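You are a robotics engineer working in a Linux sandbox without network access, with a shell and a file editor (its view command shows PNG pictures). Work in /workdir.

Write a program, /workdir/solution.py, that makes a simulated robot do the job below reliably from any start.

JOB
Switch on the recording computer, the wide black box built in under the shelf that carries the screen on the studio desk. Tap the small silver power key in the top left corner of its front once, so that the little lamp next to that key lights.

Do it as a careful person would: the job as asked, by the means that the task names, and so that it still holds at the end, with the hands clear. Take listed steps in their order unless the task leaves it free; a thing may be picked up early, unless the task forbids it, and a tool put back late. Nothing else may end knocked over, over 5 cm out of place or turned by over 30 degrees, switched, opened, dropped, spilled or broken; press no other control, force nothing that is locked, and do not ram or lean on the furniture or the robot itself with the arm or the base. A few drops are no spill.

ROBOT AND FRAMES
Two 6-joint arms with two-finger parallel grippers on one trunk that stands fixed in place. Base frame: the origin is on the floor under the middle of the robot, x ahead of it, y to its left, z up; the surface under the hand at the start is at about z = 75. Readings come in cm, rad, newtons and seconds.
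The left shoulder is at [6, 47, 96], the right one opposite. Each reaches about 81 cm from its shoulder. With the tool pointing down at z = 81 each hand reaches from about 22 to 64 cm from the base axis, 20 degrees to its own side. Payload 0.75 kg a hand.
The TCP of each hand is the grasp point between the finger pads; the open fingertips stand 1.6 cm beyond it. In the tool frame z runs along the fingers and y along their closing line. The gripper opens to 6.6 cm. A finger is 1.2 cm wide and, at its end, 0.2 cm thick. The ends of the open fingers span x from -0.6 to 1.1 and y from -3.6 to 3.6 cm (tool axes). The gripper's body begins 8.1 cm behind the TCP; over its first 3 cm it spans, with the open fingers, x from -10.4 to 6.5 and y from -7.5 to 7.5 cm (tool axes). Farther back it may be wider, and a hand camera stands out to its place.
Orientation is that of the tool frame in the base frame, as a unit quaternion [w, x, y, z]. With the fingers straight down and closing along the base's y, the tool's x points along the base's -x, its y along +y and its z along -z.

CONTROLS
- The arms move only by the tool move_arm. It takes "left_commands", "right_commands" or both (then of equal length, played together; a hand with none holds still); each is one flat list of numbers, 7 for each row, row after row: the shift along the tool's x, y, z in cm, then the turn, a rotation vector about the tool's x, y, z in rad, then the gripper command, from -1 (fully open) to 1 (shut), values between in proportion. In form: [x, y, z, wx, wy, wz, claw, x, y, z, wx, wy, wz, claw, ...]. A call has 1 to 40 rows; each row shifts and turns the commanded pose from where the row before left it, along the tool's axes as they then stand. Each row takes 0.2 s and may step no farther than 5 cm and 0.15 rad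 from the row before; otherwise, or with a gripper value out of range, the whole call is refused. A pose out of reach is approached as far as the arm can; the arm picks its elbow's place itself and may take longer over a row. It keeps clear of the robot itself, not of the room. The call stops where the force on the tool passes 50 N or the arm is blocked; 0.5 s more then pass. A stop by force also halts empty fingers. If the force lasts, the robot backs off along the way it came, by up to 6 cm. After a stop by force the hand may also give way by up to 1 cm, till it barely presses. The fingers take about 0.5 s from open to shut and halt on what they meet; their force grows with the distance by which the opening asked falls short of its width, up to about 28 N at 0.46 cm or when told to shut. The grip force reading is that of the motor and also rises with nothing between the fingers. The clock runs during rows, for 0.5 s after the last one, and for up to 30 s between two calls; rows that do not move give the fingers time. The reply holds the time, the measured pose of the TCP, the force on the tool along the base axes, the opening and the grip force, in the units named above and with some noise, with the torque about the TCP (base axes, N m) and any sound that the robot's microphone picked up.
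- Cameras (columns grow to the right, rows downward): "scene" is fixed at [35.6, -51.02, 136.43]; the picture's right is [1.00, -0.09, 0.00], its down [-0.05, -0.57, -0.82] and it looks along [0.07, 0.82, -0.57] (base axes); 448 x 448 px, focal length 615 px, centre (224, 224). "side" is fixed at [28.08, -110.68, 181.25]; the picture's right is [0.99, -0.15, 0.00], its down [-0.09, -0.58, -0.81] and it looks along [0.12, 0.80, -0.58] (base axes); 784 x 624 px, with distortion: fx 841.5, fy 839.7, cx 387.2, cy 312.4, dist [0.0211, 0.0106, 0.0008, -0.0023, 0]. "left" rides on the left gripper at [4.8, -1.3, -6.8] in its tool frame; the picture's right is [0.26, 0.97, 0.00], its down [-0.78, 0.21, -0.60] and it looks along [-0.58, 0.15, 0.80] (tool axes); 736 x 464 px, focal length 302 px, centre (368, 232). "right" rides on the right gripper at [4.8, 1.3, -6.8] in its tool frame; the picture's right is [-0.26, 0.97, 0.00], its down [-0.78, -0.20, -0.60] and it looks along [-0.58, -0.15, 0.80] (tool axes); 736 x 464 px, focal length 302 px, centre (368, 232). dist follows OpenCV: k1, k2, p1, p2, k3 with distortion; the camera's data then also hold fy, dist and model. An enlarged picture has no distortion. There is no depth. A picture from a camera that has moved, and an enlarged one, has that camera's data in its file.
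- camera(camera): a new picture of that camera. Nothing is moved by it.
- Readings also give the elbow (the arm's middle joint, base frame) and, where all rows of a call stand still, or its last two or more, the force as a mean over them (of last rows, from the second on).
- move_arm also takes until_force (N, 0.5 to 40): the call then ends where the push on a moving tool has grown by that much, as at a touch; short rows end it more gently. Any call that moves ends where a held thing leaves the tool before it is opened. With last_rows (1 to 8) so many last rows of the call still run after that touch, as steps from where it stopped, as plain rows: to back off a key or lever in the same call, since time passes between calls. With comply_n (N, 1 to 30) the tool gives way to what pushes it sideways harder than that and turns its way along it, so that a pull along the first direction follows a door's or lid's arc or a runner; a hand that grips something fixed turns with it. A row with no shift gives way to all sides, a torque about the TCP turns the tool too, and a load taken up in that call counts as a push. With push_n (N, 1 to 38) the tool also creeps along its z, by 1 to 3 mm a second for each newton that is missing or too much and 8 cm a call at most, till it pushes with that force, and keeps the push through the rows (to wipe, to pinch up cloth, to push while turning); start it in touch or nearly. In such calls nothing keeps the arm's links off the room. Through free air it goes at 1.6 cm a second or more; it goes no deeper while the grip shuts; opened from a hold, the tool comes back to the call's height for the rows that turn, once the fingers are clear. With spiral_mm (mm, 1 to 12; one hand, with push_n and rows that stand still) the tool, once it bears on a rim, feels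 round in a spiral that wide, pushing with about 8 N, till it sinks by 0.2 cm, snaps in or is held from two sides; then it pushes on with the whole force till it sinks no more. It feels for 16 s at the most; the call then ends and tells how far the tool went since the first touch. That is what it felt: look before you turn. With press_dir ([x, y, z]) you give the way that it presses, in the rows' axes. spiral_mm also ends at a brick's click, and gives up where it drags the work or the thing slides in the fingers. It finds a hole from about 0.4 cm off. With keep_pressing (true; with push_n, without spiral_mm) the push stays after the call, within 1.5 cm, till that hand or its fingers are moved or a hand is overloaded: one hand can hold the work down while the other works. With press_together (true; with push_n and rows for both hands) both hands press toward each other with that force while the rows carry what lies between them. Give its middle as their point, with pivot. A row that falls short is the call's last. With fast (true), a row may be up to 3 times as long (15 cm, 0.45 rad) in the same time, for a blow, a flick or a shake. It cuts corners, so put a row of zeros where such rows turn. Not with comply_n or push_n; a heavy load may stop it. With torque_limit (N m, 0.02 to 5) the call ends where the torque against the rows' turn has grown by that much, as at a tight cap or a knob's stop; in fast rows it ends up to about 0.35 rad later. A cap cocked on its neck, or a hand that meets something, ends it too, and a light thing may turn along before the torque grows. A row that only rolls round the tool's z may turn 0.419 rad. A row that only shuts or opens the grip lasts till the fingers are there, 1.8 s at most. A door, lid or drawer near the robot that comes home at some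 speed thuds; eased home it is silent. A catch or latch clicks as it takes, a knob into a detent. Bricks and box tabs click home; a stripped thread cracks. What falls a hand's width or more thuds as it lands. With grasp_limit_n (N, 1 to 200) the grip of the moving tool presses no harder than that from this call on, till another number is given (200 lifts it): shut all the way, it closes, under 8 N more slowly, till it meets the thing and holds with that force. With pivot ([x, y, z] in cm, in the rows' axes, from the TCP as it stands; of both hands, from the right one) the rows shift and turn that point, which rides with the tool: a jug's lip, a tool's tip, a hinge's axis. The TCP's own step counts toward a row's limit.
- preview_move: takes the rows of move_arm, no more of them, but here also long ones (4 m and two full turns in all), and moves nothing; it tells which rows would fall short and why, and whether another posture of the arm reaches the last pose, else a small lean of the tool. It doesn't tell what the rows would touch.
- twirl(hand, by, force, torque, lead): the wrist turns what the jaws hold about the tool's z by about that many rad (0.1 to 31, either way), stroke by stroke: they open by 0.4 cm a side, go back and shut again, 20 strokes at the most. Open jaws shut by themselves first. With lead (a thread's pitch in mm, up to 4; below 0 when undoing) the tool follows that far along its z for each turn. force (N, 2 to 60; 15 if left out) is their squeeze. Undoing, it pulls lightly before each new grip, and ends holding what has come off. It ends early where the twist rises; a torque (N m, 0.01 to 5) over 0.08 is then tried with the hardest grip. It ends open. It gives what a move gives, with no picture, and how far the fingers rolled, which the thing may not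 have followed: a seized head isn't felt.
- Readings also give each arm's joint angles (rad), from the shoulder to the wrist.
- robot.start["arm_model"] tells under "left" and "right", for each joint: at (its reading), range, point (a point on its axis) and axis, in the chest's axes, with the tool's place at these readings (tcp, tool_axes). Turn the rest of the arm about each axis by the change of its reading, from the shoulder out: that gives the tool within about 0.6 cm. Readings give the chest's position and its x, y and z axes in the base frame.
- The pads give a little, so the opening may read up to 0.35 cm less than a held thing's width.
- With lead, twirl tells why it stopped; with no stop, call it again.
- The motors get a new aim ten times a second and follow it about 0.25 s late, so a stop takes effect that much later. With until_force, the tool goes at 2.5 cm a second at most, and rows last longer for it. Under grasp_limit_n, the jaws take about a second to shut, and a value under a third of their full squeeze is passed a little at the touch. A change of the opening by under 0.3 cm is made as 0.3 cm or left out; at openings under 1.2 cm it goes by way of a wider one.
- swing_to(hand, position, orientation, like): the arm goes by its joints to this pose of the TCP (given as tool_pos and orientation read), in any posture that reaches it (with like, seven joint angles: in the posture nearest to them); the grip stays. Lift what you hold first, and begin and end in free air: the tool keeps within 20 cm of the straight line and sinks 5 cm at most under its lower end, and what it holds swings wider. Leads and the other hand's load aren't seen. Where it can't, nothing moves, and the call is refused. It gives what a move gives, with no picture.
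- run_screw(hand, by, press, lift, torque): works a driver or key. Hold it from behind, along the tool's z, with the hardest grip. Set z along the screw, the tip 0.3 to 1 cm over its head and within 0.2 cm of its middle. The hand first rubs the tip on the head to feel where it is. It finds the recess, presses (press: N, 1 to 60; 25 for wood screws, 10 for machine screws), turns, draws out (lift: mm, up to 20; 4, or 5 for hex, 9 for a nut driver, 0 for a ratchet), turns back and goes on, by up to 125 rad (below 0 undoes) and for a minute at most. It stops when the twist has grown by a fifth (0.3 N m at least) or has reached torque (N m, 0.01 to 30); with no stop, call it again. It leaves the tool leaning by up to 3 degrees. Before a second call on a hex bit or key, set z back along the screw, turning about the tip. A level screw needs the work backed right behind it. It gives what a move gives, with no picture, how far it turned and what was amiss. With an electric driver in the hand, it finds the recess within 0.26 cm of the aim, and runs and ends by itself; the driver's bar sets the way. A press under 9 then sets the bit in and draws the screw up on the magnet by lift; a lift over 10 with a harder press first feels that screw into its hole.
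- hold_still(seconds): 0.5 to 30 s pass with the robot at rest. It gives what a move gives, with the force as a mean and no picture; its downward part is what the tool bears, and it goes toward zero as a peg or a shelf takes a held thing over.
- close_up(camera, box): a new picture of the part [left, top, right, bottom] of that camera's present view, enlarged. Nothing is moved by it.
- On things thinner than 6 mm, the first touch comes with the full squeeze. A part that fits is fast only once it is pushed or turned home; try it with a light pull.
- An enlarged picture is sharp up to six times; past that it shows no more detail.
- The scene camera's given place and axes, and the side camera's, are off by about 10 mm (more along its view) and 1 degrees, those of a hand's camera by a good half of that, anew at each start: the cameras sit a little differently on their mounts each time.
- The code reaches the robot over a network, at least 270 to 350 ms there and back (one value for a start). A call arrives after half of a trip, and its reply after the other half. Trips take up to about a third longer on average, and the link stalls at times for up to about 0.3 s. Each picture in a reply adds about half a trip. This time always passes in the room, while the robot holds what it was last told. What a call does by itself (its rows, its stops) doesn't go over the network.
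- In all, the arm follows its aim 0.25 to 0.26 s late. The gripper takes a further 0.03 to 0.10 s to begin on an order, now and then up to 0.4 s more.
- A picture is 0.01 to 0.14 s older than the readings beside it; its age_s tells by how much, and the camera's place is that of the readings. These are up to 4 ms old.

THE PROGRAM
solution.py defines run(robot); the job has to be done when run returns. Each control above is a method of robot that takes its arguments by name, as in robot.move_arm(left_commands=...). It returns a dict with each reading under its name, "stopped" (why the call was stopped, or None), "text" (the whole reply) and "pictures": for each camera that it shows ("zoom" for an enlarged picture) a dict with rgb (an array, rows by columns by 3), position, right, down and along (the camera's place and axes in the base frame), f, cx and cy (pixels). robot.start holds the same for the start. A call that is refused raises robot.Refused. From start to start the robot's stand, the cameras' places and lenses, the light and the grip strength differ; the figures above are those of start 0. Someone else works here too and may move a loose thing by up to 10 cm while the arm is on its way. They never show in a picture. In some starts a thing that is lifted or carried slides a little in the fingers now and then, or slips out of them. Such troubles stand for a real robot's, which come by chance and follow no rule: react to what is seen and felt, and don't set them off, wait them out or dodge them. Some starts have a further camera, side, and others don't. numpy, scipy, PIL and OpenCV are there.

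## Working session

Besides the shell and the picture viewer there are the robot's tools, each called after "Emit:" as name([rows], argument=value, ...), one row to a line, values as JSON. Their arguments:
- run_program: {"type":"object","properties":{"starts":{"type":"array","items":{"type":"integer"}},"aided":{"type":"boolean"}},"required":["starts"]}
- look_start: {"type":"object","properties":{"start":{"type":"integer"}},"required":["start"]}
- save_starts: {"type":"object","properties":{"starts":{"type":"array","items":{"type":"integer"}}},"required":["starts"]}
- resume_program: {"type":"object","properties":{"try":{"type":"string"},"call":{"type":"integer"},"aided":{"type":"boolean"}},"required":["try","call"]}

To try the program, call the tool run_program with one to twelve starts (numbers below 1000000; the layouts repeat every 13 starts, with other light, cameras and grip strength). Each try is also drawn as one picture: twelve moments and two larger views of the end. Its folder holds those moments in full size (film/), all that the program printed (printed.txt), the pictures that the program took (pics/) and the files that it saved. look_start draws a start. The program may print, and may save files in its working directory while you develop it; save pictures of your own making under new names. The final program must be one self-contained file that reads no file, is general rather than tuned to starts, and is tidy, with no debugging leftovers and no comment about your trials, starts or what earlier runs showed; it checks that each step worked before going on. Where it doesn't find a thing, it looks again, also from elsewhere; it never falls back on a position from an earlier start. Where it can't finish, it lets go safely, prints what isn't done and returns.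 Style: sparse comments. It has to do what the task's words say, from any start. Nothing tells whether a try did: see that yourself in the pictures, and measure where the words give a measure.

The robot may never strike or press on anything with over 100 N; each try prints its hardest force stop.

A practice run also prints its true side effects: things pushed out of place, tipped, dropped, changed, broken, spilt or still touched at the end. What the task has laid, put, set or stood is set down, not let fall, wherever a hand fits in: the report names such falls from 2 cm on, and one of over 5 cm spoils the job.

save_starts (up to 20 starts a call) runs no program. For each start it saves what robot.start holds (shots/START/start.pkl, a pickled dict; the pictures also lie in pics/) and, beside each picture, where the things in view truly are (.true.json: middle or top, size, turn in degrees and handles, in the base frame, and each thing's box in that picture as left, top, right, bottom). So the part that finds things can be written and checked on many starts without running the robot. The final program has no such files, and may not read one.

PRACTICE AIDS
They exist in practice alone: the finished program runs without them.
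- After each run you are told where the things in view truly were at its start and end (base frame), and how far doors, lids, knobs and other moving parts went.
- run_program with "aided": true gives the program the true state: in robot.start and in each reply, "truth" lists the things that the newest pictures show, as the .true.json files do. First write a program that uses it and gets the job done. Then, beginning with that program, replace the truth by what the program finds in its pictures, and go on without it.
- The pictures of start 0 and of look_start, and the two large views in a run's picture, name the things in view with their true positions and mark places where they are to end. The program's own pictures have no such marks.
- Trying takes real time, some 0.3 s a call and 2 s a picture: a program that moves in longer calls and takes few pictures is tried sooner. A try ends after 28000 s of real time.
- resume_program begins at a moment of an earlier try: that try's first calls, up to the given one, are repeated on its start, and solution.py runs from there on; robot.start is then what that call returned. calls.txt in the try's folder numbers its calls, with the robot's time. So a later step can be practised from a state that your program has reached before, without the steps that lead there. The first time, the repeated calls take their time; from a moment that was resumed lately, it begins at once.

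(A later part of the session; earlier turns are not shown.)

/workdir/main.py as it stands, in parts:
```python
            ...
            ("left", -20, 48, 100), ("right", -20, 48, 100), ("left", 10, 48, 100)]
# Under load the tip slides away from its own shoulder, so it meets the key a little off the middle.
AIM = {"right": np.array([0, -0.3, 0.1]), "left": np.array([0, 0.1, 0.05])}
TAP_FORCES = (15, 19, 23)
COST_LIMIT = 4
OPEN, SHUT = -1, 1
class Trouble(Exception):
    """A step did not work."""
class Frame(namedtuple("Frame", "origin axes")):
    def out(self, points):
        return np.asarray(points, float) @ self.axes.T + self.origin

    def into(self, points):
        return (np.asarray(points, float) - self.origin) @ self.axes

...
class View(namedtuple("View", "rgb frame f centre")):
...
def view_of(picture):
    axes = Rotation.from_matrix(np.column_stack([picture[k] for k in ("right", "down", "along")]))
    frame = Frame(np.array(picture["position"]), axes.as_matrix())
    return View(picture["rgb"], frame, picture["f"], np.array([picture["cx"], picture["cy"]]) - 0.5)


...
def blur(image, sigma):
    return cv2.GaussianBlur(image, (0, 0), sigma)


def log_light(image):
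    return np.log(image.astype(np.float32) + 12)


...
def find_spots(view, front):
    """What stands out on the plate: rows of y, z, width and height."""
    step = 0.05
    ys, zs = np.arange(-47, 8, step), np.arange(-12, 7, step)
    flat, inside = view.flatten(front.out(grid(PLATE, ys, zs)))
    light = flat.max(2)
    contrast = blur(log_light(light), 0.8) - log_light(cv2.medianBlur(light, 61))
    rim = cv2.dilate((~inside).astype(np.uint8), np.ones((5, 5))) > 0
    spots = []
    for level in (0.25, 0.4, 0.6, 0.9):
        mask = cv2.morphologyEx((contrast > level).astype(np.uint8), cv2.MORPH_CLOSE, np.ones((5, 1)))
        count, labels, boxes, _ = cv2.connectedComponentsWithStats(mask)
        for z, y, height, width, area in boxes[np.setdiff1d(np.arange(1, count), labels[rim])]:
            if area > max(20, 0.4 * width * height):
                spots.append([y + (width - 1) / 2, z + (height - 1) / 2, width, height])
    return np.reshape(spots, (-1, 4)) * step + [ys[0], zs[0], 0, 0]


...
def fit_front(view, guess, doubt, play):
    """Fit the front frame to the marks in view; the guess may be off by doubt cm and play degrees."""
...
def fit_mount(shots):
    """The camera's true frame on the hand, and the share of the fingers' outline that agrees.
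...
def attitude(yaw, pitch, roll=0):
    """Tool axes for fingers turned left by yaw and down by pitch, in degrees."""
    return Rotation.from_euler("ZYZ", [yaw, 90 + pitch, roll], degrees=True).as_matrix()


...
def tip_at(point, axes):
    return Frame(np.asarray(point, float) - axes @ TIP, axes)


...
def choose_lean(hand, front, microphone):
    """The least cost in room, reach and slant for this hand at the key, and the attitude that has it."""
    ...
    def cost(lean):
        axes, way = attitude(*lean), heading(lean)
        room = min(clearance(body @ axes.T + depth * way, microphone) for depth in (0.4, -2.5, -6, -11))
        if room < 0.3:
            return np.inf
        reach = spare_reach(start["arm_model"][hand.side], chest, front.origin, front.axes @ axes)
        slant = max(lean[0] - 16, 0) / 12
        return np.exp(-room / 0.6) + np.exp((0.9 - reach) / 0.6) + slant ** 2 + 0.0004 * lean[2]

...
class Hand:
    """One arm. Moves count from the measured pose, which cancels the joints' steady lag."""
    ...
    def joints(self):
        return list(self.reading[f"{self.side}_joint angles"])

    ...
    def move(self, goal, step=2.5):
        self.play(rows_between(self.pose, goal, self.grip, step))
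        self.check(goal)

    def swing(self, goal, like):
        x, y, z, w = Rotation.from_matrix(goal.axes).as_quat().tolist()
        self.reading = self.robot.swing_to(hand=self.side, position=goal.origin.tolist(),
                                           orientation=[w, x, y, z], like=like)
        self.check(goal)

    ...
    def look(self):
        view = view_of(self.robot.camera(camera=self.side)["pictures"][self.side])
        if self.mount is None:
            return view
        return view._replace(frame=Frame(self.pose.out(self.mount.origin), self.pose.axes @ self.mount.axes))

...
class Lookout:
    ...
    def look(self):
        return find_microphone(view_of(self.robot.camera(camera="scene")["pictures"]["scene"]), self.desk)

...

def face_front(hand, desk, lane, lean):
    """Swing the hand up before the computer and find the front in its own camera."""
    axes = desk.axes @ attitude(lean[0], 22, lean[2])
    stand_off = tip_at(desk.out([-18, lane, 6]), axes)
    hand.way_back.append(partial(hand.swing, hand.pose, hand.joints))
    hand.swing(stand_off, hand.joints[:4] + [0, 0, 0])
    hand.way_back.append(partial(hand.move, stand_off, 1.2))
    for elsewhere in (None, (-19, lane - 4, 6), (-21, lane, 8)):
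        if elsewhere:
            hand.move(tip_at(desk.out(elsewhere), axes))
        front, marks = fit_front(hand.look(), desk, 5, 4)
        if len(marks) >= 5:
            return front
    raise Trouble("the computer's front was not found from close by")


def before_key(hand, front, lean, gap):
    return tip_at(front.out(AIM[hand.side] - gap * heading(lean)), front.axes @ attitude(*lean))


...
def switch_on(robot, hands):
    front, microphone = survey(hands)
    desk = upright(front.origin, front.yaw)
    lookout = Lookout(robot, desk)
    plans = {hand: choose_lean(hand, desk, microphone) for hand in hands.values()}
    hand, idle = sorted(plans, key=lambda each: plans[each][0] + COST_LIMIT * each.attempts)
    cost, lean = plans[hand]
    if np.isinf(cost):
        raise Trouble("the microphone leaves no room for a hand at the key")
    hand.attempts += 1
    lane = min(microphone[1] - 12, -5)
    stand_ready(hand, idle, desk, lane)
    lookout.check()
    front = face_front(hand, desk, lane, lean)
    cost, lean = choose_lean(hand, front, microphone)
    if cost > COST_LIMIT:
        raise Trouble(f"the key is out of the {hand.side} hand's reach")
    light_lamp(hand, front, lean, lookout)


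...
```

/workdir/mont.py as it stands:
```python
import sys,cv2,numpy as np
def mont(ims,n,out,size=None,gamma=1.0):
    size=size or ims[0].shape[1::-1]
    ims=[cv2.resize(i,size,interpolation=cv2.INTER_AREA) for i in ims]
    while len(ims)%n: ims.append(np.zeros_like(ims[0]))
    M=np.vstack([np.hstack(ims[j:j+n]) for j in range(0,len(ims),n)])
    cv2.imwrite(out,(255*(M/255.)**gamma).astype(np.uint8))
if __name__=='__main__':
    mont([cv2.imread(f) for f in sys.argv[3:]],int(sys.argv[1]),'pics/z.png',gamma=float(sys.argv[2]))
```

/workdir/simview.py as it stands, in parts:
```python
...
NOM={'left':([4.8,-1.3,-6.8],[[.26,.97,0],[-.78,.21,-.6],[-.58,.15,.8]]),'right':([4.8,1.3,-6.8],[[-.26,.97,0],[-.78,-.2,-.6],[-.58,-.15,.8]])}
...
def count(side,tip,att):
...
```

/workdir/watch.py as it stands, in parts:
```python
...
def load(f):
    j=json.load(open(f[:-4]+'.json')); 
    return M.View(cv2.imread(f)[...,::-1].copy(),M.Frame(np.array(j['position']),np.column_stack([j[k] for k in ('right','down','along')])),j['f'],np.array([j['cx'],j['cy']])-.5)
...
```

```bash
cd /workdir && cp main.py main_v4.py && cat runs/011_start108/log.txt | cut -c1-220; cat runs/011_start108/printed.txt; python summ.py 011 | cut -c1-260
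```

```text
    move right 2.9 tip [ 35.07 -13.48  98.07] F [7.1, 11.8, 0.1] [ 1.07 -0.02  0.    1.99 -0.72  0.74  1.16] None []
search_front [61.55  2.92 85.1 ] 0.5s
fit_front key [63.64  2.93 83.87] d [ 2.1   0.01 -1.23] rot [-1.77  0.05 -4.59] tip [-27.17 -19.08  13.63] x.xxxxxxxxx 0.2s
find_microphone (array([-9.5,  7. ]), np.float32(0.8320292)) 0.1s
find_microphone (array([-8.75, 11.25]), np.float32(0.8292225)) 0.1s
choose_lean ('right', (np.float64(1.478527131043593), (26, 20, 30))) 0.7s
choose_lean ('left', (np.float64(0.8720992489763925), (2, 20, 75))) 0.7s
    move left 7.4 tip [-28.94  17.67  11.89] F [13.2, -9.6, 1.2] [ 0.67  0.12  0.    1.73 -0.02  1.29  0.61] None []
    move right 10.3 tip [-29.35 -19.4   14.28] F [-10.4, -10.7, -5.2] [ 0.9   0.21  0.    1.49 -0.03  1.39  0.98] None []
    move right 12.7 tip [-29.23 -37.99  13.24] F [11.0, 8.3, 0.4] [ 0.54 -0.2   0.    1.99 -0.02  1.33  0.62] None []
    move left 15.7 tip [-29.21  -7.12   8.61] F [-13.0, 23.6, -5.5] [ 1.06  0.77  0.    0.77 -0.04  1.56  0.97] None []
    move left 16.9 tip [-29.16  -7.19   8.51] F [-13.7, 25.3, -4.8] [ 1.06  0.78  0.    0.76 -0.04  1.56  0.97] None []
    move left 19.1 tip [-29.17  -7.2    8.51] F [-3.4, 6.7, 0.4] [ 1.06  0.78  0.    0.76 -0.04  1.56  0.97] None []
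fit_mount [ 3.86 -0.91 -6.34] 0.86 0.4s
find_microphone (array([-8.75, 11.25]), np.float32(0.82635576)) 0.1s
    swing left 23.0 tip [-18.04  -4.85   4.45] F [3.3, -7.9, -0.6] [ 1.18  0.79  0.    1.35 -1.42  1.02  0.68] None []
fit_front key [63.19  4.41 84.26] d [-0.45  1.48  0.39] rot [-1.    0.7  -4.42] tip [-17.54  -6.17   3.89] ..x..xx.... 0.2s
    move left 24.9 tip [-18.69 -10.44   5.76] F [-6.2, 19.3, 4.1] [ 1.23  0.85  0.    1.16 -1.36  1.07  0.57] None []
fit_front key [63.19  4.27 84.08] d [-0.45  1.34  0.21] rot [-1.16 -0.11 -4.42] tip [-18.62 -10.31   6.18] .....xxx... 0.2s
    move left 26.8 tip [-20.27  -6.48   5.6 ] F [5.8, -18.8, -6.5] [ 1.23  0.74  0.    1.4  -1.4   1.06  0.67] None []
fit_front key [62.98  4.24 84.35] d [-0.67  1.31  0.48] rot [-0.82  0.66 -4.14] tip [-20.16  -6.3    5.1 ] ..x..xx.... 0.2s
    move left 28.8 tip [-17.69  -5.93   6.16] F [-4.7, 8.1, -1.7] [ 1.18  0.73  0.    1.38 -1.43  1.02  0.69] None []
    swing left 31.4 tip [-28.69  -7.9    7.07] F [-14.1, 25.3, -5.5] [ 1.06  0.79  0.    0.77 -0.04  1.56  0.96] None []
    move right 34.7 tip [-25.72 -38.61  13.62] F [11.1, 5.4, 3.0] [ 0.58 -0.53  0.    2.44 -0.3   0.54  0.43] None []
search_front [61.23  4.19 83.3 ] 0.5s
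fit_front key [62.6   3.85 82.76] d [ 1.37 -0.33 -0.54] rot [-1.39  1.1  -3.95] tip [-25.63 -38.29  14.64] xxxxxxxxxxx 0.2s
find_microphone (array([-9.25,  7.  ]), np.float32(0.70058537)) 0.1s
find_microphone (array([-7. , 11.5]), np.float32(0.82076323)) 0.1s
choose_lean ('right', (np.float64(1.787554470630184), (28, 20, 30))) 0.7s
choose_lean ('left', (np.float64(0.5871464052096629), (4, 20, 75))) 0.7s
    move right 40.9 tip [-29.59 -38.71  14.45] F [-9.3, -3.7, -6.1] [ 0.55 -0.25  0.    2.03 -0.02  1.31  0.61] None []
    move left 41.9 tip [-29.02  -7.44   7.76] F [7.2, -12.6, 3.5] [ 1.06  0.79  0.    0.79 -0.03  1.56  1.  ] None []
    move left 45.3 tip [-29.38  23.45   7.92] F [13.2, -7.9, -1.5] [ 0.54  0.04  0.    2.   -0.    1.09  0.48] None []
    move right 48.9 tip [-28.58  -7.37   6.49] F [-10.9, -18.6, -3.5] [ 1.03  0.68  0.    1.02 -0.03  1.43  1.12] None []
    move right 51.4 tip [-28.57  -7.3    6.51] F [4.6, 6.3, 1.8] [ 1.04  0.69  0.    1.01 -0.03  1.44  1.12] None []
    move right 53.5 tip [-28.63  -7.28   6.51] F [2.3, 4.5, 1.7] [ 1.04  0.69  0.    1.01 -0.03  1.44  1.12] None []
fit_mount [ 4.21  0.81 -6.3 ] 0.88 0.3s
find_microphone (array([-7. , 11.5]), np.float32(0.8014727)) 0.1s
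    swing right 58.2 tip [-18.12  -5.37   2.76] F [8.8, 12.5, -9.4] [ 1.09  0.65  0.    1.72  1.21 -0.66 -0.3 ] None []
fit_front key [63.7   5.31 83.66] d [1.1  1.46 0.9 ] rot [-0.73  0.76 -1.99] tip [-19.32  -6.2    2.  ] xx.xxxxxx.. 0.2s
choose_lean ('right', (np.float64(4.181858474087563), (34, 20, 30))) 0.7s
    move right 61.1 tip [-19.28  -6.09   4.71] F [6.6, 12.0, -9.1] [ 1.09  0.6   0.    1.72  1.22 -0.67 -0.32] None []
    swing right 64.5 tip [-30.16  -7.79   5.12] F [-11.7, -20.4, -2.6] [ 1.04  0.69  0.    1.03 -0.03  1.43  1.11] None []
    move right 67.6 tip [-28.44  -7.6   12.86] F [6.4, 19.3, 1.0] [ 1.21  0.35  0.    1.51 -0.7   0.93  1.19] None []
search_front [62.08  2.63 85.4 ] 0.5s
fit_front key [64.37  2.72 84.13] d [ 2.28  0.09 -1.27] rot [-2.24  1.13 -4.73] tip [-28.98  -6.75  12.07] ..x.xxxxxx. 0.2s
find_microphone (array([-9.5 ,  7.25]), np.float32(0.8284811)) 0.1s
find_microphone (array([-9.5 , 11.25]), np.float32(0.8400137)) 0.1s
choose_lean ('right', (np.float64(1.771253963404598), (28, 20, 30))) 0.7s
choose_lean ('left', (np.float64(0.960423447299638), (0, 20, 75))) 0.7s
    move left 71.8 tip [-31.49  24.11   6.94] F [13.0, -8.1, -2.0] [ 0.54  0.02  0.    2.02 -0.01  1.07  0.47] None []
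    move right 74.7 tip [-30.13  -7.17  13.46] F [-13.5, -21.3, -9.2] [ 1.03  0.64  0.    0.82 -0.03  1.63  1.09] None []
    move right 78.1 tip [-30.24 -38.24  11.8 ] F [9.5, 8.2, 3.2] [ 0.53 -0.2   0.    2.   -0.01  1.33  0.62] None []
    move left 81.5 tip [-29.45  -7.02   7.41] F [-13.9, 24.9, -4.9] [ 1.05  0.81  0.    0.72 -0.04  1.58  0.96] None []
    move left 84.2 tip [-29.41  -7.1    6.99] F [4.2, -7.9, 2.9] [ 1.05  0.81  0.    0.72 -0.04  1.58  0.96] None []
    move left 86.3 tip [-29.4   -7.11   6.99] F [3.2, -7.1, 2.8] [ 1.05  0.81  0.    0.72 -0.04  1.58  0.96] None []
fit_mount [ 3.87 -0.89 -6.33] 0.85 0.4s
find_microphone (array([-9.5 , 11.25]), np.float32(0.798573)) 0.1s
    swing left 90.3 tip [-18.16  -4.6    2.36] F [8.2, -18.4, -8.9] [ 1.16  0.8   0.    1.37 -1.45  0.96  0.68] None []
fit_front key [63.12  4.45 84.26] d [-1.25  1.73  0.12] rot [-1.01  0.54 -4.48] tip [-16.77  -6.09   2.49] ..x..xx.... 0.2s
    move left 92.3 tip [-17.84 -10.72   7.89] F [-6.2, 19.6, 3.4] [ 1.22  0.81  0.    1.18 -1.38  1.02  0.56] None []
fit_front key [63.02  4.19 84.27] d [-1.35  1.47  0.14] rot [-0.53  0.54 -4.  ] tip [-17.84 -10.24   7.97] ......xxx.. 0.2s
    move left 94.2 tip [-19.63  -6.22   5.43] F [7.4, -17.4, -7.8] [ 1.22  0.72  0.    1.42 -1.43  1.01  0.68] None []
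fit_front key [62.64  4.22 84.47] d [-1.72  1.5   0.33] rot [ 0.66 -3.8  -4.07] tip [-18.79  -6.11   6.81] ..x..xx...x 0.2s
    move left 96.3 tip [-16.04  -5.89   7.89] F [-5.1, 8.3, -1.6] [ 1.16  0.72  0.    1.39 -1.46  0.96  0.68] None []
    swing left 98.9 tip [-27.18  -7.6    8.69] F [-14.3, 24.8, -4.8] [ 1.06  0.82  0.    0.73 -0.04  1.58  0.96] None []
Broke off: the computer's front was not found from close by.
Broke off: the key is out of the right hand's reach.
Broke off: the computer's front was not found from close by.
Not done: the computer's lamp was not seen to light.
011_start28 ('right', (0.05, (16, 10, 45))) 0.8s mount [0.84] marks [8, 8, 7, 6, 6, 5, 4, 7] [('[-1.7  -0.52  0.47]', "] None ['a touch in row 19;  25', 'heard: click']")]
       [0.01] | [0.72] | The recording computer is on.
011_start39 ('right', (0.18, (18, 20, 60))) 0.7s mount [0.88] marks [9, 7, 6, 4, 4, 4, 2, 7] [('[-1.66 -0.54  0.79]', "] None ['a touch in row 20;  25', 'heard: click']")]
       [0.02] | [0.77] | The recording computer is on.
011_start45 ('right', (0.08, (18, 15, 45))) 0.8s mount [0.91] marks [11, 7, 7, 6, 5, 3, 3, 6] [('[-1.78 -0.53  0.58]', "] None ['a touch in row 20;  26', 'heard: click']")]
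       [0.02] | [0.81] | The recording computer is on.
011_start46 ('left', (0.06, (12, 15, 75))) 0.7s mount [0.93] marks [11, 10, 6, 3, 3, 2, 2, 6] [('[-1.73 -0.09  0.51]', "] None ['a touch in row 18;  25', 'heard: click']")]
       [0.] | [0.67] | The recording computer is on.
011_start49 ('right', (0.04, (16, 10, 45))) 0.7s mount [0.82] marks [11, 8, 6, 6, 5, 4, 2, 5] [('[-1.68 -0.61  0.38]', "] None ['a touch in row 20;  25', 'heard: click']")]
       [0.02] | [0.68] | The recording computer is on.
011_start95 ('left', (0.33, (2, 10, 60))) 0.7s mount [0.92] marks [10, 7, 10, 10, 10, 8, 7, 10] [('[-1.73  0.11  0.43]', "] None ['a touch in row 18;  25', 'heard: click']")]
       [0.01] | [0.7] | The recording computer is on.
011_start108 ('left', (0.96, (0, 20, 75))) 0.7s mount [0.86, 0.88, 0.85] marks [10, 3, 3, 3, 11, 8, 7, 3, 3, 4] []
        | ront was not found from close by.
Broke off: the key is out of the right hand's reach.
Broke off: the computer's front was not found from close by.
Not done: the computer's lamp was not seen to light.
011_start121 ('left', (0.33, (2, 10, 60))) 0.8s mount [0.89] marks [11, 7, 8, 8, 7, 6, 6, 7] [('[-1.81  0.19  0.44]', "] None ['a touch in row 18;  26', 'heard: click']")]
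       [0.05] | [0.74] | The recording computer is on.
```

```bash
cd /workdir && python - <<'E'
s=open('main.py').read()
old=s[s.index('def face_front'):s.index('def before_key')]
new='''def face_front(hand, desk, lane):
    """Swing the hand up before the computer and find the front in its own camera."""
    poses = [tip_at(desk.out([-gap, lane, 6]), desk.axes @ attitude(*lean)) for gap, lean in CLOSE_LOOKS]
    hand.way_back.append(partial(hand.swing, hand.pose, hand.joints))
    hand.swing(poses[0], hand.joints[:4] + [0, 0, 0])
    hand.way_back.append(partial(hand.move, poses[0], 1.2))
    for pose in poses:
        if pose is not poses[0]:
            hand.move(pose)
        front, marks = fit_front(hand.look(), desk, 5, 4)
        if len(marks) >= 5:
            return front
    raise Trouble("the computer's front was not found from close by")


'''
s=s.replace(old,new)
s=s.replace('face_front(hand, desk, lane, lean)','face_front(hand, desk, lane)')
s=s.replace('''# Under load the tip''','''# Where to face the front from: the tip's distance, and yaw, pitch and roll.
CLOSE_LOOKS = [(18, (12, 18, 25)), (18, (18, 24, 25)), (19, (5, 24, 10)), (20, (14, 12, 35))]
# Under load the tip''')
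s=s.replace('0.0004 * lean[2]','0.002 * lean[2]').replace('COST_LIMIT = 4','COST_LIMIT = 8')
s=s.replace('''    cost, lean = plans[hand]
    if np.isinf(cost):''','''    if np.isinf(costs[hand]):''')
s=s.replace('''    plans = {hand: choose_lean(hand, desk, microphone) for hand in hands.values()}
    hand, idle = sorted(plans, key=lambda each: plans[each][0] + COST_LIMIT * each.attempts)''','''    costs = {hand: choose_lean(hand, desk, microphone)[0] for hand in hands.values()}
    hand, idle = sorted(costs, key=lambda each: costs[each] + COST_LIMIT * each.attempts)''')
open('main.py','w').write(s)
E
diff main_v4.py main.py; cat > /tmp/sv.py <<'E'
import sys; sys.path.insert(0,'/workdir')
src=open('/workdir/simview.py').read().split('for side in NOM')[0]
exec(src)
for side in NOM:
    for g,a in M.CLOSE_LOOKS: print(side,g,a,count(side,np.array([-g,-5,6]),a), count(side,np.array([-g,-9,6]),a))
E
python /tmp/sv.py
```

```text
53a54,55
> # Where to face the front from: the tip's distance, and yaw, pitch and roll.
> CLOSE_LOOKS = [(18, (12, 18, 25)), (18, (18, 24, 25)), (19, (5, 24, 10)), (20, (14, 12, 35))]
57c59
< COST_LIMIT = 4
---
> COST_LIMIT = 8
366c368
<         return np.exp(-room / 0.6) + np.exp((0.9 - reach) / 0.6) + slant ** 2 + 0.0004 * lean[2]
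---
>         return np.exp(-room / 0.6) + np.exp((0.9 - reach) / 0.6) + slant ** 2 + 0.002 * lean[2]
489c491
< def face_front(hand, desk, lane, lean):
---
> def face_front(hand, desk, lane):
491,492c493
<     axes = desk.axes @ attitude(lean[0], 22, lean[2])
<     stand_off = tip_at(desk.out([-18, lane, 6]), axes)
---
>     poses = [tip_at(desk.out([-gap, lane, 6]), desk.axes @ attitude(*lean)) for gap, lean in CLOSE_LOOKS]
494,498c495,499
<     hand.swing(stand_off, hand.joints[:4] + [0, 0, 0])
<     hand.way_back.append(partial(hand.move, stand_off, 1.2))
<     for elsewhere in (None, (-19, lane - 4, 6), (-21, lane, 8)):
<         if elsewhere:
<             hand.move(tip_at(desk.out(elsewhere), axes))
---
>     hand.swing(poses[0], hand.joints[:4] + [0, 0, 0])
>     hand.way_back.append(partial(hand.move, poses[0], 1.2))
>     for pose in poses:
>         if pose is not poses[0]:
>             hand.move(pose)
568,571c569,571
<     plans = {hand: choose_lean(hand, desk, microphone) for hand in hands.values()}
<     hand, idle = sorted(plans, key=lambda each: plans[each][0] + COST_LIMIT * each.attempts)
<     cost, lean = plans[hand]
<     if np.isinf(cost):
---
>     costs = {hand: choose_lean(hand, desk, microphone)[0] for hand in hands.values()}
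>     hand, idle = sorted(costs, key=lambda each: costs[each] + COST_LIMIT * each.attempts)
>     if np.isinf(costs[hand]):
577c577
<     front = face_front(hand, desk, lane, lean)
---
>     front = face_front(hand, desk, lane)
left 18 (12, 18, 25) (np.float64(0.99), np.float64(7.9)) (np.float64(0.99), np.float64(7.9))
left 18 (18, 24, 25) (np.float64(0.89), np.float64(7.1)) (np.float64(0.97), np.float64(7.7))
left 19 (5, 24, 10) (np.float64(0.93), np.float64(7.4)) (np.float64(0.97), np.float64(7.8))
left 20 (14, 12, 35) (np.float64(0.98), np.float64(7.7)) (np.float64(0.92), np.float64(7.5))
right 18 (12, 18, 25) (np.float64(0.97), np.float64(7.7)) (np.float64(0.95), np.float64(7.6))
right 18 (18, 24, 25) (np.float64(0.79), np.float64(6.6)) (np.float64(0.94), np.float64(7.4))
right 19 (5, 24, 10) (np.float64(0.98), np.float64(7.9)) (np.float64(1.0), np.float64(7.9))
right 20 (14, 12, 35) (np.float64(0.96), np.float64(7.2)) (np.float64(0.76), np.float64(6.7))
```

```bash
cd /workdir && cat > mounts.py <<'E'
import pickle,sys,glob,numpy as np,main as M
np.set_printoptions(precision=2,suppress=True)
class R: pass
for s in sys.argv[1:]:
    st=pickle.load(open(f'shots/{s}/start.pkl','rb')); r=R(); r.start=st
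    out=[]
    for side in ('left','right'):
        h=M.Hand(r,side); v=M.view_of(st['pictures'][side])
        on=M.Frame(h.pose.into(v.frame.origin),h.pose.axes.T@v.frame.axes)
        m,a=M.fit_mount([(v._replace(frame=on),st[side+'_width'])])
        out.append(f'{side} {m.origin-on.origin} {a:.2f}')
    print(s,int(s)%13,*out, 'bright',[int(st['pictures'][k]['rgb'].mean()) for k in ('left','right','scene')])
E
python mounts.py $(seq 200 219)
```

```text
200 5 left [0.05 0.41 0.33] 0.84 right [ 0.29 -0.01  0.92] 0.76 bright [75, 67, 68]
201 6 left [ 0.07  0.51 -0.13] 0.84 right [ 0.69 -0.12 -1.62] 0.70 bright [70, 75, 60]
202 7 left [ 0.31  0.67 -0.87] 0.87 right [-0.58 -0.19  0.72] 0.81 bright [68, 65, 76]
203 8 left [ 0.25 -0.59 -1.01] 0.88 right [-0.23  0.19  0.09] 0.70 bright [76, 86, 77]
204 9 left [-0.02 -0.03 -0.11] 0.85 right [ 0.51 -0.15 -0.87] 0.67 bright [74, 66, 81]
205 10 left [ 0.67  0.06 -0.74] 0.87 right [ 0.59 -0.18 -0.66] 0.75 bright [77, 68, 78]
206 11 left [-0.36 -0.16  0.67] 0.72 right [-0.07 -0.01  0.67] 0.75 bright [77, 77, 70]
207 12 left [-0.02 -0.11  0.26] 0.84 right [-0.82 -0.39  1.1 ] 0.76 bright [71, 80, 71]
208 0 left [-0.03 -0.07  0.6 ] 0.84 right [-0.85 -0.03  0.48] 0.84 bright [61, 78, 73]
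209 1 left [ 0.71 -0.03 -1.39] 0.76 right [-0.45  0.17  1.22] 0.79 bright [75, 72, 73]
210 2 left [-0.49  0.19  0.53] 0.84 right [-0.01  0.08  0.69] 0.85 bright [84, 76, 67]
211 3 left [-0.42  0.02  0.54] 0.79 right [ 1.02 -0.2  -1.4 ] 0.84 bright [72, 85, 57]
212 4 left [ 0.91  0.15 -0.88] 0.90 right [ 0.13 -0.13 -0.09] 0.87 bright [77, 78, 75]
213 5 left [-0.68  0.1   1.03] 0.82 right [ 0.26 -0.29 -0.27] 0.79 bright [47, 62, 68]
214 6 left [-0.37 -0.16 -0.03] 0.85 right [ 0.98 -0.51 -0.75] 0.87 bright [84, 78, 69]
215 7 left [-0.13  0.22  0.49] 0.87 right [-0.68  0.04  1.14] 0.79 bright [86, 77, 75]
216 8 left [ 0.  0. -0.] 0.61 right [ 0.77 -0.23 -0.77] 0.88 bright [66, 65, 76]
217 9 left [-0.36  0.56 -0.47] 0.87 right [ 0.6   0.2  -0.81] 0.84 bright [64, 60, 72]
218 10 left [-0.2   0.47  0.45] 0.82 right [ 0.57 -0.55 -0.51] 0.75 bright [67, 68, 73]
219 11 left [-0.13 -0.06 -0.26] 0.81 right [-0.5  -0.11 -0.4 ] 0.70 bright [77, 73, 69]
```

```bash
cd /workdir && cat > reg.py <<'E'
import sys,glob,pickle,numpy as np,importlib
from multiprocessing import Pool
import main as M, main_try as N
def job(d):
    out=[]
    for i,(a,r) in enumerate([(a,r) for n,a,r in pickle.load(open(d+'/log.pkl','rb')) if n=='fit_front']):
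        res=[]
        for K in (M,N):
            v=K.View(a[0][0],K.Frame(*a[0][1]),a[0][2],a[0][3])
            res.append(K.fit_front(v,K.Frame(*a[1]),*a[2:]))
        s=[''.join('x' if n in r[1] else '.' for n in M.MARKS) for r in res]
        dd=np.linalg.norm(res[0][0].origin-res[1][0].origin)
        if s[0]!=s[1] or dd>0.05: out.append(f'{d} {i} {s} {dd:.2f}')
    return out,i+1
if __name__=='__main__':
    with Pool(4) as p: R=p.map(job,sorted(sum([glob.glob(f'runs/{a}_start*') for a in sys.argv[1:]],[])))
    for o,n in R:
        for l in o: print(l)
    print(sum(n for o,n in R))
E
python - <<'E'
s=open('/workdir/main.py').read()
s=s.replace('''    contrast = blur(log_light(light), 0.8) - log_light(cv2.medianBlur(light, 61))
''','''    contrast = blur(log_light(light), 0.8) - log_light(np.maximum(cv2.medianBlur(light, 61), 12))
''')
open('/workdir/main_try.py','w').write(s)
E
nproc; time python reg.py 011 008 007
```

```text
2
runs/011_start108 9 ['..x..xx...x', '..x..xx....'] 0.50
162
real	0m29.591s
user	0m54.027s
sys	0m3.867s
```

```bash
cd /workdir && cp main_try.py main.py && cat main.py dev.py > solution.py && python -c "import solution" && awk 'length>112' main.py
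```

```text
(no output)
```

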